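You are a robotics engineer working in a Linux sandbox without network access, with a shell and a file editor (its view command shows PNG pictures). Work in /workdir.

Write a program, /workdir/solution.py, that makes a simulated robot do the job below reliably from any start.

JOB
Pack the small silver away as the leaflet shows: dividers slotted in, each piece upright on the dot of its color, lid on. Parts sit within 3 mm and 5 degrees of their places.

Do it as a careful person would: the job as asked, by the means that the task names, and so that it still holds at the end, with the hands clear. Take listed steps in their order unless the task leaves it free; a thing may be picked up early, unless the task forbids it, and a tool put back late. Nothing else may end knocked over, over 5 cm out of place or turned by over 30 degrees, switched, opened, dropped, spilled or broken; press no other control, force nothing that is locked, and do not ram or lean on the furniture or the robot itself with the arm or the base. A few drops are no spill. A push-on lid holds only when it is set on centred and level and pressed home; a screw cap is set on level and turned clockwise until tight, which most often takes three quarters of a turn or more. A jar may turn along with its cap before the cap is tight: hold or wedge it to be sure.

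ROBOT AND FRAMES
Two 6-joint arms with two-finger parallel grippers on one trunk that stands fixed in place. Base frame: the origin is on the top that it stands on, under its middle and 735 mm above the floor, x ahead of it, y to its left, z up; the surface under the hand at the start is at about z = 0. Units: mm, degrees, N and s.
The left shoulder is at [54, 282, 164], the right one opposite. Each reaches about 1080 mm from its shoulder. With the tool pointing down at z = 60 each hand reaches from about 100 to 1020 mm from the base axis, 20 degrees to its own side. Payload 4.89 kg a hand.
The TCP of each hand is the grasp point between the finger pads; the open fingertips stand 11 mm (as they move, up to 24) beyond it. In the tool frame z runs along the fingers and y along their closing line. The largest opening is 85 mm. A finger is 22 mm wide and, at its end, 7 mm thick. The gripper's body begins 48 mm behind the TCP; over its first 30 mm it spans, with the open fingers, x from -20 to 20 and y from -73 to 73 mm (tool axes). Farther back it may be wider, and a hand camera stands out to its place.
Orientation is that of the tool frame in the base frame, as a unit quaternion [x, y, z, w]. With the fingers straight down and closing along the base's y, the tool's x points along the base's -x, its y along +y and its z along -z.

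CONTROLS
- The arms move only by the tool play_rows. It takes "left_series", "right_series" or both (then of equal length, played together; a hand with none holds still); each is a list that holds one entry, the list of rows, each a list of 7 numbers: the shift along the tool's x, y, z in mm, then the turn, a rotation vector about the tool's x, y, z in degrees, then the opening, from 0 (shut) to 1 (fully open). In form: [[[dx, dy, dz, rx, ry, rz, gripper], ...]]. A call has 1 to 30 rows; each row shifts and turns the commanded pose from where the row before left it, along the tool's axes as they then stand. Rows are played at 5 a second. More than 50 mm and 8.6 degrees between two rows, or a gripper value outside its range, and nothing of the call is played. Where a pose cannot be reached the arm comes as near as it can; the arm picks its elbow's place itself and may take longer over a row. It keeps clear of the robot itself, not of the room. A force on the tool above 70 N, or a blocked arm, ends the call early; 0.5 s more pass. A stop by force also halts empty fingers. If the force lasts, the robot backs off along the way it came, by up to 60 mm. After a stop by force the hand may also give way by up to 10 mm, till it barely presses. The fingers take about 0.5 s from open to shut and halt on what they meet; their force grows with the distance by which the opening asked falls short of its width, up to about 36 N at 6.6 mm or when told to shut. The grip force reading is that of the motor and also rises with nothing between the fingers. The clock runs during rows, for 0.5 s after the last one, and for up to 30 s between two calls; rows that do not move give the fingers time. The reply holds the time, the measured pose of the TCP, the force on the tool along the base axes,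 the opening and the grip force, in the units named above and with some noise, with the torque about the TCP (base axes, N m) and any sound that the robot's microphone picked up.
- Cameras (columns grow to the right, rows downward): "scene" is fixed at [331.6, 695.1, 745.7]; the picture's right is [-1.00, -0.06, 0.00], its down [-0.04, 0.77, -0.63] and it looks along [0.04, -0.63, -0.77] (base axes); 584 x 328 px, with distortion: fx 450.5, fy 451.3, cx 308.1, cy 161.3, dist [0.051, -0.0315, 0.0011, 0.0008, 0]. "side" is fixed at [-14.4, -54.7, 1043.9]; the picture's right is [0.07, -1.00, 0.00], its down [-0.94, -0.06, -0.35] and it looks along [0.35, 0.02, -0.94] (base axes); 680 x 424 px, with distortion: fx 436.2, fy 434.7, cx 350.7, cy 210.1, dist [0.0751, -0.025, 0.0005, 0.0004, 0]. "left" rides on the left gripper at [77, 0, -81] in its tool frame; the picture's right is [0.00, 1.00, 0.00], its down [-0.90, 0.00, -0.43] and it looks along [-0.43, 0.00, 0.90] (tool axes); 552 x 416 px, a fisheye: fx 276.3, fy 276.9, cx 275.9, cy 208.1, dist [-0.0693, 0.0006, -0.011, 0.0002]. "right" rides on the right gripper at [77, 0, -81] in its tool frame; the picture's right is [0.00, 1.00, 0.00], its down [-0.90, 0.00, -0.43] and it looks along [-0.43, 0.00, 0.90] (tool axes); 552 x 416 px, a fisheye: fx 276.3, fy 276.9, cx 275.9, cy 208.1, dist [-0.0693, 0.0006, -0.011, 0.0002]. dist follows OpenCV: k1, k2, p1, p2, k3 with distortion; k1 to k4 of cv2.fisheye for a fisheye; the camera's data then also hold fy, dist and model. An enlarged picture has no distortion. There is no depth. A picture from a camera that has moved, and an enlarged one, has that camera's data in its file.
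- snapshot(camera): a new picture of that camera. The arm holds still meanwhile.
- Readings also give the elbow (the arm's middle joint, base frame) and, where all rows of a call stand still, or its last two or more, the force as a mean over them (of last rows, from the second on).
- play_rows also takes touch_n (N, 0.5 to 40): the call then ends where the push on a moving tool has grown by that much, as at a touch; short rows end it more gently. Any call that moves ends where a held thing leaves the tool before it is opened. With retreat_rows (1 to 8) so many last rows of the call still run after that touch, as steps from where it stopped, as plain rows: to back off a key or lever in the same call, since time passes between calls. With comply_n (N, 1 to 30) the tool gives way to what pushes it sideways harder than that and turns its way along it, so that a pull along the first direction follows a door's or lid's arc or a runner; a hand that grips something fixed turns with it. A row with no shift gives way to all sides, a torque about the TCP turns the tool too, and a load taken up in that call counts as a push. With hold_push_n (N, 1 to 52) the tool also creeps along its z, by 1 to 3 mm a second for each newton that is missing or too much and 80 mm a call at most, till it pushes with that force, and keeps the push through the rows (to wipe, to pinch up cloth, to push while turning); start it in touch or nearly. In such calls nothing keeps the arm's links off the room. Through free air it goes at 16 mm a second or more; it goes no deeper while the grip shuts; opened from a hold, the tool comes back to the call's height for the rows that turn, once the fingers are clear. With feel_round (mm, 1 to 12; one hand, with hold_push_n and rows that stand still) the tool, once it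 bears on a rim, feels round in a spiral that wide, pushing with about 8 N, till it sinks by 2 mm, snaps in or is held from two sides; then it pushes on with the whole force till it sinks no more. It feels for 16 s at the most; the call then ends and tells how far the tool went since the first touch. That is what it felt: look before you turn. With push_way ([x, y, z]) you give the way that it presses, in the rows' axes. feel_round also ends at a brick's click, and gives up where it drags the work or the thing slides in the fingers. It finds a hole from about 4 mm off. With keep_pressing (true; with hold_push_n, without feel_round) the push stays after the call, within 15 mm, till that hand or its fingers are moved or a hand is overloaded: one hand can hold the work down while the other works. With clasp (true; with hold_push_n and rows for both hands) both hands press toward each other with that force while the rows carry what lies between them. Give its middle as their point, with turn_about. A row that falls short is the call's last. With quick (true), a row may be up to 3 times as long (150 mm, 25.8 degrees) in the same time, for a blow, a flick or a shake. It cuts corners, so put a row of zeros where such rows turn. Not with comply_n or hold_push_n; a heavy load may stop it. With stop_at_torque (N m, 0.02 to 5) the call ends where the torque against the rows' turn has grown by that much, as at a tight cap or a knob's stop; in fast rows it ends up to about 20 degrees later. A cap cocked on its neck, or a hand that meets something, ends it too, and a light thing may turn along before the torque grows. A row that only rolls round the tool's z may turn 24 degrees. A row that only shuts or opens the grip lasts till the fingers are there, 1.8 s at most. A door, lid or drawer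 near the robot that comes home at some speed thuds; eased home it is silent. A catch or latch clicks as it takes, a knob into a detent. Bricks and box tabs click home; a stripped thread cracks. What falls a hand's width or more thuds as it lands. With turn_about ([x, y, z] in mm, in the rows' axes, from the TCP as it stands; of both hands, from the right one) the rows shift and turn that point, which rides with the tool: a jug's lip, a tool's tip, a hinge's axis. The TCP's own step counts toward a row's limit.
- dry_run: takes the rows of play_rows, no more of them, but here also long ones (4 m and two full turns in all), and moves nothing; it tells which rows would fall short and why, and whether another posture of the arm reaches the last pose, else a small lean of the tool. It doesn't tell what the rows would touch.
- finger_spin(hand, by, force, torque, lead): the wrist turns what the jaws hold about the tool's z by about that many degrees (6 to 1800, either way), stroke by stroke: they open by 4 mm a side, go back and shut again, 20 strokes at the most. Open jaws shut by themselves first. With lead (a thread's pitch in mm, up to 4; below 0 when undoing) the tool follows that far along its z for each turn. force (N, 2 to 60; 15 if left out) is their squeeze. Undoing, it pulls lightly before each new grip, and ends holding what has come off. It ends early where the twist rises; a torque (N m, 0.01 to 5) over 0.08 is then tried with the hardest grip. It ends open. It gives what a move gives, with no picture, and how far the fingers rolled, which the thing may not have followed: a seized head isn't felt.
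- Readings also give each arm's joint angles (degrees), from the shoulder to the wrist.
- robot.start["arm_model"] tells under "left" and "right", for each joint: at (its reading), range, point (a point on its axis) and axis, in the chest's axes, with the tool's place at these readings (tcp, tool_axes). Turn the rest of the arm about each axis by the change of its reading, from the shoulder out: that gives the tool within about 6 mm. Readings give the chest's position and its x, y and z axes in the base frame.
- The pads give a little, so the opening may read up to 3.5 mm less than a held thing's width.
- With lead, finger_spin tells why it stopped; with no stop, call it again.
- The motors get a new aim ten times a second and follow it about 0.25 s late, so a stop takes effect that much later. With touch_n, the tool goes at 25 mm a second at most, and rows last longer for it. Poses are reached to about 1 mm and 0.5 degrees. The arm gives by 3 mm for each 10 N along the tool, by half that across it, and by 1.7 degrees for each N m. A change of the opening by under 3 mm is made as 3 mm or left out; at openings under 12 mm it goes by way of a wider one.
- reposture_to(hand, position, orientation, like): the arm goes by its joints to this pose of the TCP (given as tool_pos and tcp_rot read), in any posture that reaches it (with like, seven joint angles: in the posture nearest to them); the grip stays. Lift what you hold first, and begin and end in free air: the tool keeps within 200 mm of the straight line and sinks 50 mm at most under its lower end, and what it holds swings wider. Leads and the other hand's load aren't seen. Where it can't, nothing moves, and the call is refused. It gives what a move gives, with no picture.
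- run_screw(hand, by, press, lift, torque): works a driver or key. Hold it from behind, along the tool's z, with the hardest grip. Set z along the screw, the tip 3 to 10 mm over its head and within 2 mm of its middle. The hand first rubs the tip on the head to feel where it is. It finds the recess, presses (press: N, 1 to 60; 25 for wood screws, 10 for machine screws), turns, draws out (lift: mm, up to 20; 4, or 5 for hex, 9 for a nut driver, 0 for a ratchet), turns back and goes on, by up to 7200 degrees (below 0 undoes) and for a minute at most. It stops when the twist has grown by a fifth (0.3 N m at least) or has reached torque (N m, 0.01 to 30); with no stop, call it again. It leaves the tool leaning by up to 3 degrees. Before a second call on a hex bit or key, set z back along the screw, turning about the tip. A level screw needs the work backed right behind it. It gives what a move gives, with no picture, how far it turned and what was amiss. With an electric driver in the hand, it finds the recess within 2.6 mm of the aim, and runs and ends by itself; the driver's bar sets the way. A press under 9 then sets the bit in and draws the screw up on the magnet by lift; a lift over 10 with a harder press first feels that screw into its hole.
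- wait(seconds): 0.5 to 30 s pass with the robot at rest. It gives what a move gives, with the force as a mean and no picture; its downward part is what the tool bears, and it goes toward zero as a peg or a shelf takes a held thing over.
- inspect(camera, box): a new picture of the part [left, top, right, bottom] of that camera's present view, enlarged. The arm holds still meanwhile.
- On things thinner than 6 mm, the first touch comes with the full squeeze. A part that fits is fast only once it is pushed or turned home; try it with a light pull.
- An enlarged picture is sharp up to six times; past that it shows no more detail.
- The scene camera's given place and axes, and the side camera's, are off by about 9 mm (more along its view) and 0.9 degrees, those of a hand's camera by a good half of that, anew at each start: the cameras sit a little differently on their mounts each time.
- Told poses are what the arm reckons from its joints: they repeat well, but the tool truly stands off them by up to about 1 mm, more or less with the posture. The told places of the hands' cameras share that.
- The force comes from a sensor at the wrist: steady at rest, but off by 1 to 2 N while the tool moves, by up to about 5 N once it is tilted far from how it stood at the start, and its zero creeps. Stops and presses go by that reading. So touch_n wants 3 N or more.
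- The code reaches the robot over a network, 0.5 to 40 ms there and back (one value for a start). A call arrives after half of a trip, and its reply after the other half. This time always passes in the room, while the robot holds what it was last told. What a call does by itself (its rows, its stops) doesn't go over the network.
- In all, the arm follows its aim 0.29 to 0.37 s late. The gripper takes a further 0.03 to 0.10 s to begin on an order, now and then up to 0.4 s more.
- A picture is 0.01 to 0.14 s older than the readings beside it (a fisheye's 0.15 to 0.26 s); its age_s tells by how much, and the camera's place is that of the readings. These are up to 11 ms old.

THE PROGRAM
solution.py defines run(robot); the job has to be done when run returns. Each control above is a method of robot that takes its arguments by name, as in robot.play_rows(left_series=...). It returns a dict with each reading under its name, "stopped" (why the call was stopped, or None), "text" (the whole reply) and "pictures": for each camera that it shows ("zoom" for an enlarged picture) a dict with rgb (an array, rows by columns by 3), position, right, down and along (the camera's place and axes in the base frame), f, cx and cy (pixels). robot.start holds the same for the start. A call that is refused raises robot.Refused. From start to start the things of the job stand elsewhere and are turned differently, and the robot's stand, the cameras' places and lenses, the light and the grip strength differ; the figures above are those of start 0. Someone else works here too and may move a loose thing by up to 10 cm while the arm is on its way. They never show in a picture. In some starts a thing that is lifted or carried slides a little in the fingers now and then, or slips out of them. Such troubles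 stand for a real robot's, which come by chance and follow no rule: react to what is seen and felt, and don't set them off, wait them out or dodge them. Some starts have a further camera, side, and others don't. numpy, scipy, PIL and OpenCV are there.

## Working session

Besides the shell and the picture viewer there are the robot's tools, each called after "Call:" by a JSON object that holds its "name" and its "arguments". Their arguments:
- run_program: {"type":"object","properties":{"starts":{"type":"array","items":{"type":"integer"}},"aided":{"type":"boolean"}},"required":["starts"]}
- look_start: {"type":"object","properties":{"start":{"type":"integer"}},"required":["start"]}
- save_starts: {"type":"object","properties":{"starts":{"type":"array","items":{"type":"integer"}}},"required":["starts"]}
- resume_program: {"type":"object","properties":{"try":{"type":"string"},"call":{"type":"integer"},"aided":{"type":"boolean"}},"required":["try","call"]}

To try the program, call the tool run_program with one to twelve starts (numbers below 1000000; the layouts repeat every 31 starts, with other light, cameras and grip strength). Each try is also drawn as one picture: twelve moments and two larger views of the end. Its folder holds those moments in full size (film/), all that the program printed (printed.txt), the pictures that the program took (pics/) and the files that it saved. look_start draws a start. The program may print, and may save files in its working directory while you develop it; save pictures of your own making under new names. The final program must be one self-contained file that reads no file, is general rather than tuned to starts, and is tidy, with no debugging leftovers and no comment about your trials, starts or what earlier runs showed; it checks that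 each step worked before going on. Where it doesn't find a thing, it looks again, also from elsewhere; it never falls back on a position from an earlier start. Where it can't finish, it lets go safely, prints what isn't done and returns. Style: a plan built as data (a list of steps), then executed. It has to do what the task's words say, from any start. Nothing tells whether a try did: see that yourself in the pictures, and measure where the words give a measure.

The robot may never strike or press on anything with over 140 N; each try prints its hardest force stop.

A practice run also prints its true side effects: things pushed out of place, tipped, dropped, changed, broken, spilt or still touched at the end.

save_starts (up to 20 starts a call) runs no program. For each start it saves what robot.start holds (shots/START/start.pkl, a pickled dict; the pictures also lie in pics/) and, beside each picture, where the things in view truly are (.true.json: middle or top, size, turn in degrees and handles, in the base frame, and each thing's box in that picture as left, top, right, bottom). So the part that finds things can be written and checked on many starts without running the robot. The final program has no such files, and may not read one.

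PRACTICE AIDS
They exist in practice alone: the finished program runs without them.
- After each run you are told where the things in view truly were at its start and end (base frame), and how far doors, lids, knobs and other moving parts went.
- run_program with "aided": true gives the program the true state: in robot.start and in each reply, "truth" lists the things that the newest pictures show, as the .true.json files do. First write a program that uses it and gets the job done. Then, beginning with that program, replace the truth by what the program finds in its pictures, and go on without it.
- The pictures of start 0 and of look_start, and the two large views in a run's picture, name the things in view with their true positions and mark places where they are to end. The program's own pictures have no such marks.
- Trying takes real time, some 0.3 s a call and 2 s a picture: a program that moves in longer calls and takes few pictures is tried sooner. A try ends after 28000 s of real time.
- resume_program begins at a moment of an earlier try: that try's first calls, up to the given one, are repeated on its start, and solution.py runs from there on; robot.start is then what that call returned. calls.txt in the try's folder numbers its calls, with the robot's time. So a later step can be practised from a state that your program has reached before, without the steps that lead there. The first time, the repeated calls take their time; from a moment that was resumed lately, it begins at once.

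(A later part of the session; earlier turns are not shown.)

```bash
cd /workdir && sed -n 1,260p src/70_hands.py
```

```text
# ---------------------------------------------------------------- moving things

FINGER_PLAY = 13.0
LEAST_GAP = 1.5
ENTRY_HEIGHT = 34.0
BELIEVED_SLIDES = 3
PROBES = np.array([(0, 0, 0), (0.8, 0, 0), (-0.8, 0, 0), (0, 0.7, 0), (0, -0.7, 0)])
PASSING_PLACE, PASSING_BACK, PASSING_OPENING = (340, 0, 170), pose_of((0, 0, -110)), 36.0


@dataclass
class Way:
    """How a hand gets to a thing in this pose and away again: shifts of the tool, from the grasp up to free air."""
    hand: str
    pose: np.ndarray
    shifts: list
    cost: float


@dataclass
class Move:
    grasp: Grasp
    fetch: Way
    goals: list
    cost: float


@dataclass
class Passing:
    """The first hand's grasp on a divider and its way there, the divider's pose as it is passed, the second grasp."""
    pinch: Grasp
    fetch: Way
    pose: np.ndarray
    grasp: Grasp
    cost: float


def way_points(shifts, stride=7.0):
    return np.concatenate([np.linspace(a, b, 2 + int(np.linalg.norm(b - a) / stride))[1:] for a, b in zip(shifts, shifts[1:])])


def crowding(gap, comfort):
    """A cost that grows as a gap shrinks below what is comfortable."""
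    return np.where(gap < LEAST_GAP, np.inf, 10 * np.maximum(1 - gap / comfort, 0) ** 2)


class Handler(Cell):
    """Picks things up and sets them down."""

    def __init__(self, robot):
        super().__init__(robot)
        self.held, self.grasp, self.origin, self.free_force = None, None, None, 0.0
        self.exit, self.ruled_out, self.vouched_for, self.slides = [], [], [], 0

    # ------------------------------------------------------------ planning

    def pose_costs(self, hand, tools, balls, load, solids):
        """How awkward it is for the arm to take up each of these tool poses."""
        joints = solve_joints(hand, tools, POSTURE)
        fine = ~np.isnan(joints).any(1) & (np.abs(joints[:, 4] - 90) < 68) & (np.abs(joints[:, 5]) < 166)
        costs = np.full(len(tools), np.inf)
        if fine.any():
            joints, centres = joints[fine], balls_at(tools[fine], balls)
            near = [solid for solid in solids if solid.distance(tools[0, :3, 3]) < 330]
            links = gap_to(self.high_solids()[1:], *rod_balls(arm_rods(hand, joints)[4:], 5))
            costs[fine] = (crowding(gap_to(near, centres, balls[:, 3]), 11) + crowding(links - 8, 25) / 3
                           + crowding(gap_to([TABLE_TOP, self.mat], centres, balls[:, 3]), 5) / 2
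                           + crowding(own_gap(hand, joints, PARKED, load), 25) / 3)
        return costs

    def ways_out(self, thing, pose, tool, balls):
        """Shifts that take the hand above the clutter: straight up or, for a piece, first a little aside."""
        lowest = (apply(tool, balls[:, :3])[:, 2] - balls[:, 3]).min()
        bottom = pose[2, 3] - thing.model.lowest(pose[:3, :3]) - 0.2 * thing.model.radius * (thing.kind not in PIECES)
        rise = max(CLUTTER_TOP + 8 - min(lowest, bottom), 45)
        ahead = np.cross(tool[:3, 1], UP)
        asides = [-32 * tool[:3, 2], 35 * ahead, -35 * ahead] if thing.kind in PIECES else []
        return [[0 * UP, rise * UP]] + [[0 * UP, 4 * UP, 4 * UP + aside, aside * (1, 1, 0) + rise * UP] for aside in asides]

    def best_way(self, hand, thing, poses, grasp, limit=np.inf):
        """The best way for this grasp on a thing in one of the poses, or None if none costs less than the limit."""
        model, solids = thing.model, self.solids(thing)
        poses = np.reshape([pose @ model.symmetries for pose in poses], (-1, 4, 4))
        tools = poses @ grasp.tool
        fine = (np.abs(tools[:, 2, 1]) < 0.4) & (tools[:, 2, 2] < -0.2)
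        for other_hand, tool in self.ruled_out:
            fine &= (other_hand != hand) | (np.abs(tools - tool)[:, :3] / (0.2, 0.2, 0.2, 15) > 1).any((1, 2))
        poses, tools = poses[fine], tools[fine]
        balls, load = hand_balls(grasp.width + FINGER_PLAY), placed(inverse(grasp.tool), model.balls)
        start = self.arms[hand].joints if hand == self.hand else READY
        effort = (np.degrees(np.arccos(np.clip(-tools[:, 2, 2], -1, 1))) / 28) ** 2 + 12 * tools[:, 2, 1] ** 2
        effort += grasp.risk + np.nan_to_num(np.abs(solve_joints(hand, tools, POSTURE) - start)[:, 5]) / 250
        at_grasp, best = effort + self.pose_costs(hand, tools, balls, load, solids), None
        for k in np.argsort(at_grasp)[:10]:
            for shifts in self.ways_out(thing, poses[k], tools[k], balls):
                if at_grasp[k] + 0.4 * (len(shifts) - 2) >= limit:
                    break
                path = np.array([shifted(tools[k], shift) for shift in way_points(shifts)])
                cost = max(at_grasp[k], effort[k] + self.pose_costs(hand, path, balls, load, solids).max())
                cost += 0.4 * (len(shifts) - 2)
                if thing.kind in PIECES and cost < limit:
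                    brush = gap_to(model.solids(poses[k]), balls_at(path, balls), balls[:, 3]).min()
                    scrape = gap_to(solids + [self.mat] * (len(shifts) > 2), balls_at(path[1:], load), load[:, 3]).min()
                    cost += crowding(brush, 4.5) + crowding(max(scrape + 3, LEAST_GAP), 8)
                if cost < limit:
                    best, limit = Way(hand, poses[k], shifts, cost), cost
        return best

    def plan_move(self, thing, goals, limit):
        """The cheapest move below the limit that takes a thing to one of the goal poses, or None."""
        best = None
        for hand in self.hands():
            change = 1.0 * (hand != self.hand)
            for grasp in thing.model.grasps:
                fetch = self.best_way(hand, thing, [thing.pose], grasp, limit - change)
                bring = fetch and self.best_way(hand, thing, goals, grasp, limit - change - fetch.cost)
                if bring:
                    limit = change + fetch.cost + bring.cost
                    best = Move(grasp, fetch, goals, limit)
        return best

    def spare_places(self, thing, turns):
        """Poses for a piece, turned in these ways, on the roomiest free spots of the mat."""
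        spots = TABLE.places(MAT_Z + 12)[::8, ::8].reshape(-1, 3)
        racks = [solid for holder in self.holders for solid in holder.solids()]
        room = np.min([gap_to(self.solids(thing), spots[:, None], 0), gap_to(racks, spots[:, None], 33),
                       self.beside_box(spots), 1.5 * self.within_mat(spots)], 0)
        chosen = []
        for k in np.argsort(-room):
            if room[k] > 36 and len(chosen) < 3 and all(np.linalg.norm(spots[k] - spot) > 70 for spot in chosen):
                chosen.append(spots[k])
        return [pose_of((*spot[:2], MAT_Z + thing.model.lowest(turn)), turn) for spot in chosen for turn in turns]

    def free_holders(self, thing):
        """The poses in which a divider could stand in a holder."""
        solids = [solid for other in self.things if other is not thing for solid in other.solids()]
        return [holder.pose for holder in self.holders if holder.kind == thing.kind
                and gap_to(solids, balls_at(holder.pose[None], thing.model.balls), 0)[0] > 5]

    def clear_places(self, thing):
        """Poses near where it lay in which a pinched divider has most room to fall flat on the mat."""
        (x, y, _), axes = self.origin[:3, 3], self.origin[:3, :3]
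        poses = np.array([pose_of((x, y, MAT_Z + thing.model.lowest(axes)) + step * heading(way), rot_z(yaw) @ axes)
                          for step in (15, 30, 50, 80) for way in range(0, 360, 30) for yaw in (-15, 0, 15)])
        room = gap_to(self.solids(thing), balls_at(poses, thing.model.balls), 0)
        room = np.minimum(room, self.within_mat(poses[:, :3, 3]) - 20)
        return [poses[k] for k in np.argsort(-room)[:4] if room[k] > 2]

    def pinches(self, thing):
        """The grasps across a fallen divider that a hand can get to, each with its way, the easiest first."""
        found = [(pinch, self.best_way(hand, thing, [thing.pose], pinch, 45))
                 for hand in HANDS for pinch in thing.model.edge_grasps(thing.pose)]
        return sorted(((pinch, way) for pinch, way in found if way), key=lambda entry: entry[1].cost)

    def meeting_cost(self, giver, giving, taking):
        """How awkward it is for the two hands to meet at these tool poses."""
        joints, fine = zip(*[self.reachable(hand, np.array([tool, tool @ PASSING_BACK]))
                             for hand, tool in ((giver, giving), (other_than(giver), taking))])
        a, b = (placed(tool, hand_balls(PASSING_OPENING)) for tool in (giving, taking))
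        gap = (cdist(a[:, :3], b[:, :3]) - a[:, 3:] - b[:, 3]).min()
        return np.abs(joints)[..., 5].sum() / 150 + crowding(gap - 8, 25) if np.all(fine) else np.inf

    def plan_passing(self, thing, pinches):
        """The best way to pass a pinched divider to the other hand, which can stand it in a holder, or None."""
        model, holders, pairs, best = thing.model, self.free_holders(thing), [], None
        for taker, place, yaw in itertools.product(HANDS, model.pinch_places[::2], (0, 180)):
            grasp = model.face_grasp(place, yaw, 5)
            bring = self.best_way(taker, thing, holders, grasp, 45)
            pairs += [(fetch.cost + bring.cost + abs(abs(pinch.contact[0] - place) - 90) / 12, pinch, fetch, grasp)
                      for pinch, fetch in pinches if bring and fetch.hand != taker and abs(pinch.contact[0] - place) > 55]
        for cost, pinch, fetch, grasp in sorted(pairs, key=lambda pair: pair[0])[:150]:
            lean = rot_x(-MIRROR[fetch.hand][1] * thing.tilt / 2)
            pose = min(pose_of(PASSING_PLACE, lean) @ model.symmetries, key=lambda pose: (pose @ pinch.tool)[2, 2])
            cost += self.meeting_cost(fetch.hand, pose @ pinch.tool, pose @ grasp.tool)
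            if cost < (best.cost if best else np.inf):
                best = Passing(pinch, fetch, pose, grasp, cost)
        return best

    def next_move(self, thing, goal):
        """A move to the goal or, where that is awkward, to a place from which the piece can be taken better."""
        best = self.plan_move(thing, [goal], 45)
        if thing.kind in PIECES and (best is None or best.cost > 8):
            best = self.plan_move(thing, self.spare_places(thing, [LEVEL]), best.cost - 7 if best else 45) or best
        if thing.kind in PIECES and (best is None or best.cost > 25):
            lying = [pose for pose in self.spare_places(thing, attitudes((90, 45))) if self.easy_from(thing, pose)]
            best = self.plan_move(thing, lying, best.cost - 14 if best else 45) or best
        return best

    def easy_from(self, thing, pose):
        """Whether a piece that lay like this could be stood up without trouble."""
        grasps = [grasp for grasp in thing.model.grasps if 0.6 < -grasp.tool[2, 2] < 0.8]
        return any(self.best_way(hand, thing, [pose], grasp, 8) for hand in self.hands() for grasp in grasps)

    # ------------------------------------------------------------ looking out

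    def confirm(self, thing):
        """Looks for a resting thing from where the hand is, and refits its place if it is small enough to show whole."""
        views = [self.arm.close_up(thing.corners(8))]
        pose, share = fit_model(thing.model, views, thing.pose, (3, 3, 0, 0, 0, 2), (4, 2, 1.2, 0.8), self.solids(thing), LEVEL)
        if thing.model.radius > 100:
            return share > 0.2 and apart(pose, thing.pose)[0] < 4.5
        thing.pose = pose if share > 0.35 else thing.pose
        return share > 0.35

    def check_neighbours(self, target):
        """Makes sure that the pieces round the target still are where they were."""
        view = self.arm.snapshot()
        for thing in list(self.things):
            near = thing.kind in PIECES and np.linalg.norm(thing.centre - target.centre) < 190
            if near and thing.home is None and thing not in self.vouched_for and not self.shows(view, thing):
                self.vouched_for.append(thing)
                if not self.examine(thing):
                    self.lose(thing)
                return False
        return True

    def shows(self, view, thing):
        """False if the view has a clear sight of a piece's place and the piece is not to be seen there."""
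        points = ball_points(thing.centre, 20)
        if (view.sees(points) & clear_sight(view.eye, points, self.solids(thing))).mean() < 0.7:
            return True
        level = thing.centre[2] - thing.model.lowest(thing.pose[:3, :3])
        return search_pose(thing.model, [view], thing.centre, [level], [thing.pose[:3, :3]], 6)[0] > 0.1

    def check_hold(self):
        """Looks how the held thing sits in the fingers; False if that can't be told, or if a divider has slid.

        A divider that seems to slide time after time is left to the sense of touch."""
        arm, thing = self.arm, self.held
        arm.settle()
        thing.pose = arm.pose @ inverse(self.grasp.tool)
        if thing.kind in DIVIDERS:
            mark = apply(thing.pose, (thing.model.mark - 6, 0, thing.model.height / 2))
            slid = self.slides < BELIEVED_SLIDES and thing.model.has_slid(arm.close_up(ball_points(mark, 30)), thing.pose)
            self.slides += slid
            return not slid
        view, pads = arm.close_up(thing.corners(14)), pose_of(apply(thing.pose, self.grasp.contact), arm.pose[:3, :3])
        pose, share = fit_held(thing.model, view, thing.pose, pads)
        if share > 0.35:
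            thing.pose = pose
            self.grasp = replace(self.grasp, tool=inverse(pose) @ arm.pose, contact=apply(inverse(pose), pads[:3, 3]))
        return share > 0.35

    # ------------------------------------------------------------ the moves

    def enter(self, route):
        """Follows tool poses down from free air. Gives False if the hand or its load touches something."""
        poses = [pose for a, b in zip([self.arm.aim, *route], route) for pose in line(a, b, 5)]
        if not self.arm.can_follow(poses):
            self.ruled_out.append((self.hand, route[-1]))
            raise Trouble(f"the {self.hand} arm can't get down there")
        self.exit = route[::-1]
        if self.arm.play(poses, touch_n=5):
            return False
        self.arm.go_exactly(route[-1])
        self.free_force = self.arm.read("wrist_force")[2]
        return True

    def pull_free(self):
        """Lifts a divider or the lid off the box; if the box comes along, sets it down again and lets go."""
```

```bash
cd /workdir && sed -n 260,500p src/70_hands.py; cat mk.sh drop.py
```

```text
        """Lifts a divider or the lid off the box; if the box comes along, sets it down again and lets go."""
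        arm, thing, start = self.arm, self.held, self.arm.aim
        arm.slide(shifted(start, (ENTRY_HEIGHT - 2) * UP), stride=4)
        arm.settle()
        if self.free_force - arm.read("wrist_force")[2] > (5 if thing.kind == "lid" else 1.3):
            arm.slide(start, stride=1.5, touch_n=8)
            self.let_go()
            raise Trouble(f"the {thing.kind} sticks to the box")

    def leave(self):
        """Takes the hand back up the way it came."""
        arm, thing = self.arm, self.held
        if self.exit and thing is not None and thing.kind not in PIECES and self.beside_box(thing.centre) < 0:
            self.pull_free()
        while len(self.exit) > 1 and self.exit[0][2, 3] < arm.aim[2, 3] + 1:
            self.exit.pop(0)
        route = [pose_of(pose[:3, 3], arm.aim[:3, :3]) for pose in self.exit]
        if route:
            arm.play([pose for a, b in zip([arm.aim, *route], route) for pose in line(a, b, 7)])
        self.exit = []

    def approach(self, way, grasp, **options):
        """Goes to the top of a way down."""
        try:
            self.travel(shifted(way.pose @ grasp.tool, way.shifts[-1]), **options)
        except NoWay:
            self.ruled_out.append((way.hand, way.pose @ grasp.tool))
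            raise

    def pick(self, thing, grasp, way):
        arm, self.vouched_for = self.arms[way.hand], [thing]
        while True:
            thing.pose = way.pose
            self.use(way.hand).set_jaw(grasp.width + FINGER_PLAY)
            self.approach(way, grasp)
            if self.check_neighbours(thing):
                break
            way = self.best_way(way.hand, thing, [thing.pose], grasp, way.cost + 5)
            if way is None:
                raise Trouble(f"the things round the {thing.kind} have moved")
        if not self.confirm(thing):
            raise Trouble(f"the {thing.kind} is no longer there")
        if not self.enter([shifted(thing.pose @ grasp.tool, shift) for shift in way.shifts[::-1]]):
            raise Trouble(f"something is in the way to the {thing.kind}")
        if not self.confirm(thing) or apart(thing.pose @ grasp.tool, arm.pose)[0] > 3:
            raise Trouble(f"the {thing.kind} is not between the fingers")
        if thing.is_fallen_divider and arm.slide(shifted(arm.aim, -9 * UP), stride=0.8, touch_n=4):
            arm.go_exactly(shifted(arm.aim, (fingertip(grasp.width) - fingertip(arm.opening)) * UP))
        tool = inverse(thing.pose) @ arm.pose
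        if not grasp.width - 5 < arm.grip(0) < grasp.width + 2.5:
            arm.grip(grasp.width + FINGER_PLAY)
            raise Trouble(f"the fingers missed the {thing.kind}")
        squared = grasp.tool[:3, :3] @ rot_y(turn_of(grasp.tool[:3, :3].T @ tool[:3, :3])[1])
        centred = tool[:3, 3] - (tool[:3, 3] - grasp.tool[:3, 3]) @ squared[:, 1] * squared[:, 1]
        self.held, self.grasp, self.origin, thing.home = thing, replace(grasp, tool=pose_of(centred, squared)), thing.pose, None
        self.leave()

    def bring(self, goals):
        """Carries the held thing to above one of the goal poses; gives the way down."""
        way = self.best_way(self.hand, self.held, goals, self.grasp)
        if way is None:
            raise Trouble(f"no way to set the {self.held.kind} down")
        load = placed(inverse(self.grasp.tool), self.held.model.balls)
        self.approach(way, self.grasp, load=load, without=self.held, stride=30)
        return way

    def short_of(self, goal):
        """How far the held thing is above its goal."""
        return self.arm.pose[2, 3] - (goal @ self.grasp.tool)[2, 3]

    def come_down(self, goal, way, height):
        """Takes the held thing down to this height above its goal. Gives False if it touches something before."""
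        tool = goal @ self.grasp.tool
        return self.enter([shifted(tool, shift) for shift in way.shifts[:0:-1] if shift[2] > height] + [shifted(tool, height * UP)])

    def lower(self, way):
        """Lowers the held thing till it rests on something."""
        height, stride = (4, 1) if self.held.kind in PIECES else (ENTRY_HEIGHT, 1.5)
        if self.come_down(way.pose, way, height):
            self.arm.slide(shifted(way.pose @ self.grasp.tool, -12 * UP), stride=stride, touch_n=5)

    def press_home(self, goal, force, leeway):
        """Presses the held thing down, and feels about if it stays more than the leeway above its goal."""
        arm, tool = self.arm, goal @ self.grasp.tool
        for width in (0, 1.2, 2.6):
            if width:
                start = pose_of((*tool[:2, 3], arm.aim[2, 3]), tool[:3, :3])
                spiral = [width * np.sin(np.radians(turn / 4)) * heading(turn) for turn in np.linspace(0, 720, 28)]
                arm.play([shifted(start, offset) for offset in spiral], hold_push_n=7)
            arm.play([arm.aim] * 8, hold_push_n=force)
            if self.short_of(goal) < leeway:
                return

    def slot_in(self, way):
        """Lowers a divider into its slots, trying a little to each side where it catches."""
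        arm = self.arm
        box, share = self.fit_box([arm.close_up(apply(self.box, RIM_EDGES.points))], self.box, 1, (1.8, 1.2))
        if share < 0.35:
            raise Trouble("the box is not where it was")
        goal = box @ inverse(self.box) @ way.pose
        if not (self.come_down(goal, way, ENTRY_HEIGHT) and self.check_hold()):
            raise Trouble(f"the {self.held.kind} has slid in the fingers")
        for probe in PROBES:
            tool = goal @ pose_of(probe) @ self.grasp.tool
            arm.go_exactly(shifted(tool, ENTRY_HEIGHT * UP))
            arm.slide(shifted(tool, -6 * UP), stride=1.4, touch_n=4)
            if self.short_of(goal) < 11:
                return

    def let_go(self):
        self.held.pose = self.arm.pose @ inverse(self.grasp.tool)
        self.arm.grip(self.grasp.width + FINGER_PLAY)
        self.held = None
        self.leave()

    def put(self, goals):
        """Sets the held thing down in one of the goal poses."""
        thing = self.held
        for _ in range(3):
            way, before = self.bring(goals), self.grasp
            if not self.check_hold():
                raise Trouble(f"the {thing.kind} has slid in the fingers")
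            if (np.array(apart(before.tool, self.grasp.tool)) < (4, 5)).all():
                break
        if thing.kind in DIVIDERS:
            self.slot_in(way)
        else:
            self.lower(way)
        if thing.kind == "lid":
            self.press_home(way.pose, 28, 11)
        if self.short_of(way.pose) > 12:
            raise Trouble(f"the {thing.kind} does not go down")
        self.let_go()
        thing.pose = way.pose

    def put_back(self):
        """Gets rid of the held thing: a divider in a holder, a piece on a free spot, else where it came from."""
        thing, choices = self.held, []
        if thing.kind in DIVIDERS:
            choices = [self.free_holders(thing), self.clear_places(thing)]
        else:
            self.check_hold()
        if thing.kind in PIECES:
            hanging = [turn @ DOWN @ self.grasp.tool[:3, :3].T for turn in attitudes((0, 45))]
            choices = [self.spare_places(thing, [LEVEL]), self.spare_places(thing, attitudes((90, 45))),
                       [shifted(pose, 10 * UP) for pose in self.spare_places(thing, hanging)]]
        way = self.bring(next((goals for goals in choices if self.best_way(self.hand, thing, goals, self.grasp, 30)), [self.origin]))
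        self.lower(way)
        if thing.kind in DIVIDERS and way.pose[2, 2] > 0.99:
            self.press_home(way.pose, 14, 2)
        self.let_go()
        thing.pose = thing.pose if thing.kind in PIECES else way.pose

    def pass_over(self, pose, grasp):
        """Holds a divider out in this pose and lets the other hand take it."""
        giver, taker, thing = self.arm, self.arm.other, self.held
        self.travel(pose @ self.grasp.tool, load=placed(inverse(self.grasp.tool), thing.model.balls), without=thing, stride=25)
        giver.go_exactly(pose @ self.grasp.tool)
        thing.pose = pose
        taker.set_jaw(PASSING_OPENING)
        self.swing(taker, solve_joints(taker.hand, pose @ grasp.tool @ PASSING_BACK, POSTURE)[0])
        taker.settle()
        try:
            arrived = not taker.slide(pose @ grasp.tool, stride=4, touch_n=5)
            if not (arrived and 1 < taker.grip(0) < 12):
                raise Trouble(f"the {taker.hand} hand missed the {thing.kind}")
            self.hand, self.grasp = taker.hand, grasp
        finally:
            empty = self.arm.other
            empty.grip(FULL_OPENING / 2)
            empty.slide(empty.aim @ PASSING_BACK, stride=8)
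        self.use(taker.hand)

    def stand_up(self, thing):
        """Gets a fallen divider back into a holder or, if it lies too awkwardly for that, flat on a free spot."""
        pinches = self.pinches(thing)
        if not pinches:
            raise Trouble(f"no way to take the fallen {thing.kind}")
        passing = self.plan_passing(thing, pinches)
        if passing is None:
            self.pick(thing, *pinches[0])
        else:
            self.pick(thing, passing.pinch, passing.fetch)
            self.pass_over(passing.pose, passing.grasp)
        self.put_back()

    def feel_ends(self, thing):
        """Presses a divider that stands in the box down at both ends, with shut fingers; gives how high each is."""
        model = thing.model
        way = min(filter(None, (self.best_way(hand, thing, [thing.pose], model.grasps[0]) for hand in self.hands())),
                  key=lambda way: way.cost + 9 * (way.hand != self.hand), default=None)
        if way is None:
            raise Trouble(f"no way to the {thing.kind}")
        arm, heights = self.use(way.hand), []
        arm.set_jaw(0)
        for place in model.press_places:
            tool = thing.pose @ pose_of((place, 3, model.height / 2 + fingertip(0)), way.pose[:3, :3].T @ thing.pose[:3, :3] @ DOWN)
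            self.travel(shifted(tool, 46 * UP))
            self.exit = [arm.aim]
            if arm.slide(shifted(tool, -9 * UP), stride=2, touch_n=5):
                arm.play([arm.aim] * 6, hold_push_n=14)
            heights.append(arm.pose[2, 3] - tool[2, 3])
            self.leave()
        return heights

    def make_room(self, thing, goal):
        """Sets a loose piece aside that is close to this thing or to its goal; gives False if there is none to move."""
        def gap(pose):
            return gap_to(thing.solids() + thing.model.solids(goal), pose[None, None, :3, 3], 0)[0]

        loose = [other for other in self.things if other is not thing and other.kind in PIECES and other.home is None]
        for other in sorted((other for other in loose if gap(other.pose) < 90), key=lambda other: gap(other.pose)):
            if not self.examine(other):
                self.lose(other)
            for turns in ([LEVEL], attitudes((90, 45))):
                move = self.plan_move(other, [pose for pose in self.spare_places(other, turns) if gap(pose) > 100], 22)
                if move:
                    self.pick(other, move.grasp, move.fetch)
                    self.put(move.goals)
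                    return True
        return False

    def recover(self):
        """After a mishap: brings the hand up and empties it."""
        thing, arm = self.held, self.arm
        if thing is not None:
            thing.pose = arm.pose @ inverse(self.grasp.tool)
            if arm.dropped or arm.opening < max(self.grasp.width - 9, 1):
                self.held, arm.dropped = None, False
                self.things.remove(thing)
                self.last_seen = thing.centre
        self.leave()
        if self.held is not None:
            self.use(self.hand)
            self.put_back()


#!/bin/bash
cat src/*.py dev_common.py dev.py "$@" > solution.py


# ======== injected drops (development only)
DROP_KINDS=DIVIDERS; LAST_STEP=6; DROP_P=1.0
_leave=Handler.leave; _dropped=set(); _rng=[]; _step=[None]
def leave(self):
    t=self.held; arm=self.arm
    if not _rng: _rng.append(np.random.default_rng(int(abs(self.robot.start['left_tool_pos'][0])*10+time.time())%100000))
    r=_rng[0]
    if t is not None and t.kind in DROP_KINDS and self.exit and _step[0] not in _dropped and sys._getframe(1).f_code.co_name=='pick' and not t.is_fallen_divider:
        _dropped.add(_step[0])
        if r.random()<DROP_P:
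            h=r.uniform(35,80); goal=shifted(arm.aim,h*UP); arm.play(line(arm.aim,goal,7))
            goal=nudged(goal,(r.normal(0,3),r.normal(0,2),0,r.normal(0,2),r.normal(0,7)*(1 if t.model.radius<100 else 0.4),r.normal(0,2)))
            arm.play(line(arm.aim,goal,7)); arm.grip(self.grasp.width+r.uniform(5,12)); arm.dropped=True
            raise Trouble(f'INJECTED drop from {h:.0f}')
    _leave(self)
Handler.leave=leave
_co=Packer.carry_out
def _carry(self,step): _step[0]=step.name; return _co(self,step)
Packer.carry_out=_carry
_mp=make_plan
def make_plan(): return _mp()[:LAST_STEP]+_mp()[-1:]
```

```bash
cd /workdir && cat dev_common.py dev.py | head -220; cat t26.py lib.py; ls runs | tail -20
```

```text
import pickle, time
np.set_printoptions(precision=2,suppress=True,linewidth=170)
def pack(v):
    return dict(hand=v.hand,tool=v.tool,corr=v.correction,lens=(v.lens.focal,v.lens.centre,v.lens.fisheye),jpg=cv2.imencode('.jpg',np.clip(v.rgb,0,255).astype(np.uint8),[cv2.IMWRITE_JPEG_QUALITY,97,cv2.IMWRITE_JPEG_SAMPLING_FACTOR,cv2.IMWRITE_JPEG_SAMPLING_FACTOR_444])[1],fr=cv2.imencode('.png',(v.open_view*255).astype(np.uint8))[1])
def unpack(d,corr=None):
    if corr is None: corr=d.get('corr',np.zeros(6))
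    v=View.__new__(View); v.hand=d['hand']; v.tool=d['tool']; v.lens=Lens(*d['lens'])
    v.rgb=(d['rgb'] if 'rgb' in d else cv2.imdecode(d['jpg'],1)).astype(np.float32); v.open_view=(d['free'] if 'free' in d else cv2.imdecode(d['fr'],0)).astype(np.float32)/255; v.correct(corr); return v
NAME={'cordial cup':'cup','pepper pot':'pepper pot','salt cellar':'salt cellar','storage box lid':'lid','long divider':'long divider','short divider':'short divider'}


# ======== development instrumentation
import sys, os
LOG=open('log.txt','w')
def log(*a): print(*a,file=LOG,flush=True)
class Spy:
    def __init__(s,r): s.r=r; s.start=r.start; s.Refused=r.Refused; s.truth=[]; s.n=0; s.last=None
    def __getattr__(s,name):
        f=getattr(s.r,name)
        def g(**k):
            s.n+=1
            try: o=f(**k)
            except s.Refused as e:
                log('REFUSED',s.n,name,e); raise
            if o.get('pictures') and 'truth' in o: s.truth=o['truth']
            if o.get('stopped') and 'as was asked' not in o['stopped']: print('STOP',s.n,o['stopped']); log('STOP',s.n,o['text'])
            elif 'hold_push_n' in k or o.get('stopped'):
                h='left' if 'left_series' in k else 'right'
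                log('   call',s.n,{a:b for a,b in k.items() if 'series' not in a},'pos',o[h+'_tool_pos'],'F',o[h+'_wrist_force'],'T',o[h+'_torque'],'touch' if o.get('stopped') else '',[l for l in o['text'].split('\n') if 'sound' in l or 'heard' in l])
            elif name=='dry_run' and 'fall short' in o['text']: log('   dry',s.n,o['text'][:300])
            s.last=o
            return o
        return g
def true_of(spy,kind,pos):
    c=[t for t in spy.truth if NAME.get(t['name'])==kind]
    return min(c,key=lambda t:np.linalg.norm(np.array(t['centre'])-pos)) if c else None
def state_of(c):
    return dict(arms={h:dict(correction=a.correction,balance=a.balance,jaw=a.jaw,outlook=a.outlook.astype(np.float16),lens=vars(a.lens),frame=a.frame) for h,a in c.arms.items()},boxes=c.boxes,dots=c.dot_kinds,things=[(t.kind,t.pose,t.home) for t in c.things],leaflet=[vars(s) for s in c.leaflet],mat=c.mat and vars(c.mat),holders=[(t.kind,t.pose) for t in c.holders],hand=c.hand,last_seen=c.last_seen,random=c.random)
def restore(c,d):
    for h,a in c.arms.items():
        e=d['arms'][h]; a.correction,a.balance,a.jaw,a.outlook,a.lens,a.frame=e['correction'],e['balance'],e['jaw'],e['outlook'].astype(np.float32),Lens(**e['lens']),e['frame']
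    c.boxes,c.dot_kinds,c.hand,c.last_seen,c.random=d['boxes'],d['dots'],d['hand'],d['last_seen'],d['random']
    c.things=[Thing(*t) for t in d['things']]; c.leaflet=[Block(**s) for s in d['leaflet']]; c.mat=Block(**d['mat']); c.holders=[Thing(*s) if isinstance(s,tuple) else Thing(DIVIDERS[int(s['size'][0]<200)],s['pose']@pose_of((0,0,11))) for s in d['holders']]
def instrument(spy):
    g=globals(); fm=g['fit_model']; cnt=[0]; t0=time.time(); seen={}
    depth=[0]
    def note(model,views,pose,p,sh,who,solids=(),axes=None,slack=None):
        kind=[k for k,m in MODELS.items() if m is model][0]
        t=true_of(spy,kind,p[:3,3])
        err=f'err={np.round(p[:3,3]-t["centre"]+(12*p[:3,2] if kind=="lid" else 0),1)} tt={t.get("tilt")}' if t else ''
        cnt[0]+=1
        log(f'  fit{cnt[0]} c{spy.n} {who} {kind} sh={sh:.2f} at={np.round(p[:3,3],1)} mv={apart(p,pose)[0]:.1f}/{apart(p,pose)[1]:.1f} t={angle_between(p[:3,2],UP):.1f} y={yaw_of(p):.1f} {err}')
        for v in views:
            if not hasattr(v,'num'):
                v.num=len(seen); seen[v.num]=1; pickle.dump(pack(v),open(f'view{v.num}.pkl','wb'))
        pickle.dump(dict(views=[v.num for v in views],kind=kind,pose=pose,out=p,truth=t,solids=[(type(s).__name__,vars(s)) for s in solids],axes=axes,slack=slack,who=who,share=sh),open(f'fit{cnt[0]}.pkl','wb'))
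    def fit(model,views,pose,slack,reaches,solids=(),axes=None,tinted=True):
        p,sh=fm(model,views,pose,slack,reaches,solids,axes,tinted)
        if not depth[0]: note(model,views,pose,p,sh,sys._getframe(1).f_code.co_name,solids,axes,slack)
        return p,sh
    g['fit_model']=fit
    fs,fh=g['fit_slab'],g['fit_held']
    def slab(model,views,pose,solids):
        depth[0]+=1; p,sh=fs(model,views,pose,solids); depth[0]-=1; note(model,views,pose,p,sh,'slab',solids); return p,sh
    def held(model,view,pose,pads):
        depth[0]+=1; p,sh=fh(model,view,pose,pads); depth[0]-=1; note(model,[view],pose,p,sh,'held',axes=pads); return p,sh
    g['fit_slab'],g['fit_held']=slab,held
    def wrap(cls,name,fmt):
        f=getattr(cls,name)
        def w(self,*a,**k):
            t=time.time(); r=f(self,*a,**k); m=fmt(self,a,r)
            if m: log(f' {name} c{spy.n} {time.time()-t:.1f}s',m)
            return r
        setattr(cls,name,w)
    wrap(Handler,'next_move',lambda s,a,r:f'{a[0].kind} {a[0].centre} tilt {a[0].tilt:.0f} -> '+(f'{r.fetch.hand} cost {r.cost:.1f}/{r.fetch.cost:.1f} slant {angle_between(r.grasp.tool[:3,2],-UP):.0f} legs {len(r.fetch.shifts)} goals {len(r.goals)} {r.goals[0][:3,3]}' if r else 'None'))
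    for nm in ('lower','slot_in'): wrap(Handler,nm,lambda s,a,r:f'short {s.short_of(a[0].pose):.1f} goal {a[0].pose[:3,3]} {yaw_of(a[0].pose):.2f}')
    wrap(Handler,'press_home',lambda s,a,r:f'short {s.short_of(a[0]):.1f}')
    wrap(Handler,'feel_ends',lambda s,a,r:f'{np.array(r)}')
    wrap(Handler,'pull_free',lambda s,a,r:f'free {s.free_force} now {s.arm.read("wrist_force")}')
    wrap(Handler,'plan_passing',lambda s,a,r:f'tilt {a[0].tilt:.0f} pinches {len(a[1])} '+(f'{r.fetch.hand} pinch {r.pinch.contact[0]:.0f} w {r.pinch.width:.1f} cost {r.fetch.cost:.1f}/{r.cost:.1f} take {r.grasp.contact[0]:.0f}' if r else 'NO PLAN'))
    wrap(Handler,'stand_up',lambda s,a,r:'done')
    wrap(Cell,'find_box',lambda s,a,r:f'{s.box[:3,3]} {yaw_of(s.box):.2f}')
    hs=Divider.has_slid
    def slid(m,view,pose):
        r=hs(m,view,pose); cnt[0]+=1; view.num=len(seen); seen[view.num]=1; pickle.dump(pack(view),open(f'view{view.num}.pkl','wb'))
        kind=[k for k,x in MODELS.items() if x is m][0]; t=true_of(spy,kind,pose[:3,3])
        pickle.dump(dict(views=[view.num],kind=kind,pose=pose,out=pose,truth=t,solids=[],who='slid'),open(f'fit{cnt[0]}.pkl','wb'))
        log(f'  fit{cnt[0]} c{spy.n} has_slid {r}',f'err={np.round(pose[:3,3]-t["centre"],1)} ttilt={t.get("tilt")}' if t else ''); return r
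    Divider.has_slid=slid
    wrap(Handler,'pick',lambda s,a,r:f'opening {s.arm.opening} F {s.arm.read("wrist_force")}')
    wrap(Handler,'shows',lambda s,a,r:not r and f'NOT SHOWN {a[1].kind} {a[1].centre}')
    wrap(Handler,'put_back',lambda s,a,r:'done')
    wrap(Cell,'fit_box',lambda s,a,r:f'{r[0][:3,3]-s.box[:3,3]} {yaw_of(r[0])-yaw_of(s.box):.2f} sh={r[1]:.2f}')
    wrap(Cell,'candidates',lambda s,a,r:f'{a[0]} '+' '.join(f'{t.centre}{t.tilt:.0f}{"!" if u else "?"}' for t,u in r[:8]))
    ts=Cell.take_stock; ks=[0]
    def take(self,views):
        ks[0]+=1; pickle.dump(dict(views=[pack(v) for v in views],state=state_of(self)),open(f'stock{ks[0]}.pkl','wb')); log(f' stock{ks[0]} c{spy.n}',len(views),self.missing()); ts(self,views)
    Cell.take_stock=take
    rec=Handler.recover
    def recover(self):
        rec(self); pickle.dump(state_of(self),open(f'state{spy.n}.pkl','wb')); log(f' state{spy.n}')
    Handler.recover=recover
    co=Packer.carry_out
    def carry(self,step):
        log('==',step.name,f'c{spy.n} {time.time()-t0:.0f}s'); return co(self,step)
    Packer.carry_out=carry
    pr=print
    def both(*a,**k):
        if 'file' not in k: pr('!!',*a,file=LOG,flush=True)
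        pr(*a,**k)
    g['print']=both
final_run=run
def run(robot):
    spy=Spy(robot); instrument(spy)
    if 'RESUME' in globals():
        d=pickle.loads(__import__('base64').b64decode(RESUME[0])); init=Packer.__init__; mp=make_plan
        spy.start=dict(robot.start,pictures={h:robot.snapshot(camera=h)['pictures'][h] for h in HANDS}); spy.n=RESUME[2]+2
        def start(self,r): init(self,r); restore(self,d)
        Packer.__init__=start; globals()['make_plan']=lambda: mp()[RESUME[1]:RESUME[3]]
    final_run(spy)
from lib import *
import time
c=offline('runs/024_start115/state571.pkl')
S=[t for t in c.things if t.is_fallen_divider]
def show(t):
    t0=time.time(); P=c.pinches(t); r=P and c.plan_passing(t,P); c.origin=t.pose
    print(f'{t.kind} tilt {t.tilt:.0f} pinches {len(P)}',f'{r.fetch.hand} pinch {r.pinch.contact[0]:.0f} w {r.pinch.width:.1f} cost {r.fetch.cost:.1f}/{r.cost:.1f} take {r.grasp.contact[0]:.0f}' if r else 'NO PLAN',round(time.time()-t0,1),[p[:3,3].round() for p in c.clear_places(t)][:2])
for t in S: show(t)
t=S[0]
for tilt in (30,45,55,62,75,105,125,135,150):
    ax=rot_x(tilt); t.pose=pose_of((240,298,8+t.model.lowest(ax)),ax); show(t)
c=offline('runs/024_start115/state157.pkl'); t=[t for t in c.things if t.kind=='long divider'][0]
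for tilt,y in ((62,240),(118,240),(90,220),(90,232),(90,282),(90,295),(-62,274),(-118,274)):
    ax=rot_x(-tilt); t.pose=pose_of((315,y,8+t.model.lowest(ax)),ax); show(t)
import glob
exec(''.join(open(f).read() for f in sorted(glob.glob('/workdir/src/*.py'))+['/workdir/dev_common.py']))
def draw(v,pose,edges,im=None,col=(255,255,0),s=1):
    if im is None: im=cv2.resize((255*np.clip(v.rgb/255,0,1)**0.75).astype(np.uint8),None,fx=s,fy=s,interpolation=cv2.INTER_CUBIC)
    for p in v.pixels(apply(pose,edges.points)):
        cv2.circle(im,tuple(int(x) for x in ((p+.5)*s-.5)*16),16,col,-1,cv2.LINE_AA,4)
    return im
def save(name,ims,cols=3,size=None):
    if size: ims=[cv2.resize(i,(size,int(i.shape[0]*size/i.shape[1])),interpolation=cv2.INTER_AREA) for i in ims]
    h=max(i.shape[0] for i in ims);w=max(i.shape[1] for i in ims)
    o=np.zeros((h*((len(ims)+cols-1)//cols),w*cols,3),np.uint8)
    for k,i in enumerate(ims): o[k//cols*h:k//cols*h+i.shape[0],k%cols*w:k%cols*w+i.shape[1]]=np.clip(i,0,255)
    cv2.imwrite('/workdir/tmp/'+name,o[...,::-1])
NAME={'cordial cup':'cup','pepper pot':'pepper pot','salt cellar':'salt cellar','storage box lid':'lid','long divider':'long divider','short divider':'short divider'}
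def wb(v,d):
    v=unpack(v); v.rgb*=np.float32(np.array([200,190,165])/d['floor']*d['floor'].mean()/185); return v

def loadfit(run,n):
    D=pickle.load(open(f'runs/{run}/fit{n}.pkl','rb'))
    D['views']=[unpack(pickle.load(open(f'runs/{run}/view{v}.pkl','rb'))) for v in D['views']]
    D['solids']=[globals()[a](**b) for a,b in D['solids']]
    return D

exec('def restore'+open('/workdir/dev.py').read().split('def restore')[1].split('def instrument')[0])
class FakeArm(Arm):
    def __init__(s,hand): s.hand=hand; s.q=READY.copy()
    joints=property(lambda s:s.q)
def offline(path):
    c=Packer.__new__(Packer); c.arms={h:FakeArm(h) for h in HANDS}; c.ruled_out=[]; c.held=None
    restore(c,pickle.load(open(path,'rb'))); return c
021_start5
022_start15
023_start15
023_start2
023_start5
023_start7
024_start101
024_start102
024_start104
024_start106
024_start110
024_start111
024_start112
024_start113
024_start114
024_start115
025_start120
025_start121
025_start122
025_start123
```

```bash
cd /workdir && head -60 runs/025_start121/log.txt | cut -c1-220; cat rep.sh seg.sh rs.py; ls shots | head -50
```

```text
== find the box and the things c0 0s
 stock1 c107 14 ['lid', 'long divider', 'short divider', 'salt cellar', 'pepper pot', 'cup']
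 candidates c107 7.2s lid [406. -52.  40.]0! [406. -98.  40.]0?
 candidates c107 7.0s long divider [316. 158.  23.]0! [174. -54.  23.]0! [310. 218.  23.]0? [308. 218.  23.]0? [322. 278.  23.]0? [386. 158.  23.]0? [174.  28.  23.]0? [386. 218.  23.]0?
 candidates c107 2.5s short divider [240. 218.  23.]0! [388. 218.  23.]0! [240. 278.  23.]0! [390. 278.  23.]0! [ 234. -200.   23.]0! [406. 158.  23.]0? [222. 156.  23.]0? [ 176. -148.   23.]0?
 candidates c107 3.0s salt cellar [ 420.  -266.    31.5]0! [  60.  -110.    23.5]0! [ 198. -174.   40.]90?
 candidates c107 5.7s pepper pot [ 384. -408.   36.]0? [204.  60.  48.]0? [ 304. -408.   36.]0? [ 334. -336.   36.]0? [ 236.   -418.     40.33]17? [ 276.   -166.     52.33]17? [ 208. -260.   36.]0? [ 350.   -262.     40.
 candidates c107 19.7s cup [ 308. -410.   28.]0! [ 210. -260.   36.]0! [ 296. -266.   36.]0! [ 354. -256.   36.]0! [ 334. -338.   36.]0! [ 236. -422.   28.]0! [194.  60.  39.]90? [ 186. -170.   39.]90?
  fit1 c113 measure pepper pot sh=0.64 at=[ 384.4 -405.9   34.3] mv=1.8/0.5 t=0.5 y=-0.0 err=[-0.6  0.1 -1.7] tt=0
  fit2 c113 brought_to_rest pepper pot sh=0.53 at=[ 384.6 -405.8   36. ] mv=0.2/0.0 t=0.0 y=21.1 err=[-0.4  0.2  0. ] tt=0
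  fit3 c119 measure pepper pot sh=0.14 at=[210.1  59.   54.1] mv=2.1/4.3 t=16.1 y=134.9 err=[175.1 331.   26.1] tt=0
  fit4 c119 measure pepper pot sh=0.17 at=[197.5  70.7  40.3] mv=1.7/4.0 t=102.3 y=-44.7 err=[162.5 342.7  12.3] tt=0
  fit5 c125 measure pepper pot sh=0.11 at=[210.6  60.9  50.2] mv=2.4/4.1 t=4.1 y=0.0 err=[175.6 332.9  22.2] tt=0
  fit6 c125 measure pepper pot sh=0.11 at=[210.6  60.9  50.2] mv=2.4/4.1 t=4.1 y=0.0 err=[175.6 332.9  22.2] tt=0
  fit7 c131 measure pepper pot sh=0.12 at=[ 267.7 -162.1   52. ] mv=0.5/2.0 t=15.2 y=135.0 err=[232.7 109.9  24. ] tt=0
  fit8 c131 measure pepper pot sh=0.14 at=[ 265.3 -166.8   52.4] mv=2.0/5.4 t=36.0 y=-160.2 err=[230.3 105.2  24.4] tt=0
  fit9 c137 measure pepper pot sh=0.10 at=[ 269.6 -169.2   44.3] mv=3.9/3.8 t=3.8 y=0.1 err=[234.6 102.8  16.3] tt=0
  fit10 c137 measure pepper pot sh=0.19 at=[ 268.7 -183.1   41.3] mv=5.0/2.2 t=77.7 y=-179.9 err=[233.7  88.9  13.3] tt=0
  fit11 c144 measure pepper pot sh=0.68 at=[  34.9 -272.2   26. ] mv=2.2/0.4 t=0.4 y=-0.0 err=[-0.1 -0.2 -2. ] tt=0
  fit12 c144 brought_to_rest pepper pot sh=0.50 at=[  34.8 -272.3   28. ] mv=0.2/0.0 t=0.0 y=-99.0 err=[-0.2 -0.3  0. ] tt=0
  fit13 c151 slab long divider sh=0.78 at=[314.9 156.5  23. ] mv=1.8/0.1 t=0.0 y=179.9 err=[-0.1 -0.5  0. ] tt=0
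  fit14 c157 slab short divider sh=0.82 at=[240.  216.6  23. ] mv=1.4/0.1 t=0.0 y=179.9 err=[-0.  -0.4  0. ] tt=0
  fit15 c163 slab short divider sh=0.81 at=[389.7 216.6  23. ] mv=2.2/0.1 t=0.0 y=179.9 err=[-0.3 -0.4  0. ] tt=0
  fit16 c169 slab short divider sh=0.95 at=[239.7 276.6  23. ] mv=1.4/0.1 t=0.0 y=179.9 err=[-0.3 -0.4  0. ] tt=0
  fit17 c175 slab short divider sh=0.98 at=[390.2 276.5  23. ] mv=1.5/0.1 t=0.0 y=179.9 err=[ 0.2 -0.5  0. ] tt=0
== pack long divider 1 of 1 c175 196s
 state175
  fit18 c181 slab long divider sh=0.80 at=[315.  156.4  23. ] mv=0.2/0.0 t=0.0 y=179.9 err=[ 0.  -0.6  0. ] tt=0
 next_move c181 0.1s long divider [315.02 156.37  23.  ] tilt 0 -> right cost 0.4/0.1 slant 0 legs 2 goals 1 [234.84 -53.36  34.91]
  fit19 c185 confirm long divider sh=0.90 at=[315.1 156.6  23. ] mv=0.2/0.0 t=0.0 y=-0.1 err=[ 0.1 -0.4  0. ] tt=0
   call 187 {'touch_n': 5} pos [315.8, 155.9, 52.0] F [0.2, 0.0, 2.0] T [-0.14, 0.03, -0.02] touch []
!! pack long divider 1 of 1: something is in the way to the long divider
 state188
 fit_box c198 0.5s [-0.11  0.2   0.  ] -0.03 sh=0.95
 find_box c198 6.2s [234.84 -53.36  19.91] -0.07
  fit20 c204 slab long divider sh=0.81 at=[315.1 156.6  23. ] mv=0.2/0.0 t=0.0 y=-0.1 err=[ 0.1 -0.4  0. ] tt=0
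 next_move c204 0.1s long divider [315.12 156.59  23.  ] tilt 0 -> right cost 0.3/0.3 slant 0 legs 2 goals 1 [234.84 -53.36  34.91]
  fit21 c208 confirm long divider sh=0.76 at=[315.  156.7  23. ] mv=0.2/0.0 t=0.0 y=-0.1 err=[-0.  -0.3  0. ] tt=0
   call 210 {'touch_n': 5} pos [315.0, 156.3, 52.1] F [0.6, 0.1, 2.2] T [-0.13, 0.04, 0.0] touch []
!! pack long divider 1 of 1: something is in the way to the long divider
 state211
 fit_box c221 0.8s [-0.14  0.15  0.  ] -0.02 sh=0.98
 find_box c221 6.6s [234.84 -53.36  19.91] -0.07
  fit22 c227 slab long divider sh=0.83 at=[314.9 156.7  23. ] mv=0.3/0.0 t=0.0 y=-0.1 err=[-0.1 -0.3  0. ] tt=0
 next_move c227 0.0s long divider [314.87 156.68  23.  ] tilt 0 -> right cost 0.4/0.4 slant 0 legs 2 goals 1 [234.84 -53.36  34.91]
  fit23 c231 confirm long divider sh=0.80 at=[315.  156.5  23. ] mv=0.2/0.0 t=0.0 y=-0.1 err=[-0.  -0.5  0. ] tt=0
   call 233 {'touch_n': 5} pos [315.0, 157.1, 52.1] F [0.5, -0.1, 1.2] T [-0.06, 0.03, 0.0] touch []
!! pack long divider 1 of 1: something is in the way to the long divider
 state234
 fit_box c244 0.4s [0.06 0.13 0.  ] -0.01 sh=0.95
 find_box c244 5.4s [234.84 -53.36  19.91] -0.07
  fit24 c250 slab long divider sh=0.80 at=[314.8 156.4  23. ] mv=0.3/0.0 t=0.0 y=-0.1 err=[-0.2 -0.6  0. ] tt=0
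 next_move c250 0.1s long divider [314.85 156.4   23.  ] tilt 0 -> right cost 0.3/0.1 slant 0 legs 2 goals 1 [234.84 -53.36  34.91]
  fit25 c254 confirm long divider sh=0.93 at=[315.3 156.5  23. ] mv=0.5/0.0 t=0.0 y=-0.1 err=[ 0.3 -0.5  0. ] tt=0
   call 256 {'touch_n': 5} pos [314.1, 156.1, 52.0] F [0.9, 0.4, 1.1] T [-0.09, 0.08, 0.01] touch []
!! pack long divider 1 of 1: something is in the way to the long divider
 state257
 fit_box c267 0.5s [ 0.04 -0.05  0.  ] -0.02 sh=0.93
 find_box c267 5.7s [234.84 -53.36  19.91] -0.07
  fit26 c273 slab long divider sh=0.86 at=[314.8 156.6  23. ] mv=0.2/0.0 t=0.0 y=-0.1 err=[-0.2 -0.4  0. ] tt=0
#!/bin/bash
# rep.sh run : troubles and margins of each start of a run
for d in runs/$1_*; do echo "$d: $(grep -c '^!!' $d/log.txt) msgs; slid $(grep -c 'has_slid True' $d/log.txt); box $(grep fit_box $d/log.txt | awk '{print substr($NF,4)}' | sort | head -1); held $(grep ' held ' $d/log.txt | sed 's/.*sh=//; s/ .*//' | sort | head -2 | tr '\n' ' '); maxcost $(grep -o 'cost [0-9.]*' $d/log.txt | cut -d' ' -f2 | sort -n | tail -1); moves $(grep -c ' pick ' $d/log.txt); catches $(grep slot_in $d/log.txt | sed 's/.*short //; s/ .*//' | tr '\n' ' ')"; done
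#!/bin/bash
# seg.sh run 'from' 'to' : condensed log of a stretch
sed -n "/$2/,/$3/p" runs/$1/log.txt | grep -vE "^ state|^(left|right|chest|stopped in)" | sed -E 's/ +/ /g; s/\[ /[/g; s/ \]/]/g; s/ T \[[^]]*\]//; s/ divider//g' | cut -c1-${4:-170}
# usage: rs.py run call first_step [last_step]  -> solution.py resumes from that state
import sys,base64,subprocess,pickle
run,call,step=sys.argv[1:4]; last=sys.argv[4] if len(sys.argv)>4 else 'None'
open('tmp/resume.py','w').write(f"RESUME=({base64.b64encode(open(f'runs/{run}/state{call}.pkl','rb').read())!r},{step},{call},{last})\n")
subprocess.run(['./mk.sh','tmp/resume.py'])
0
1
10
11
12
13
14
15
16
17
18
19
2
20
21
22
23
24
25
26
27
28
29
3
30
4
5
6
7
8
9
```

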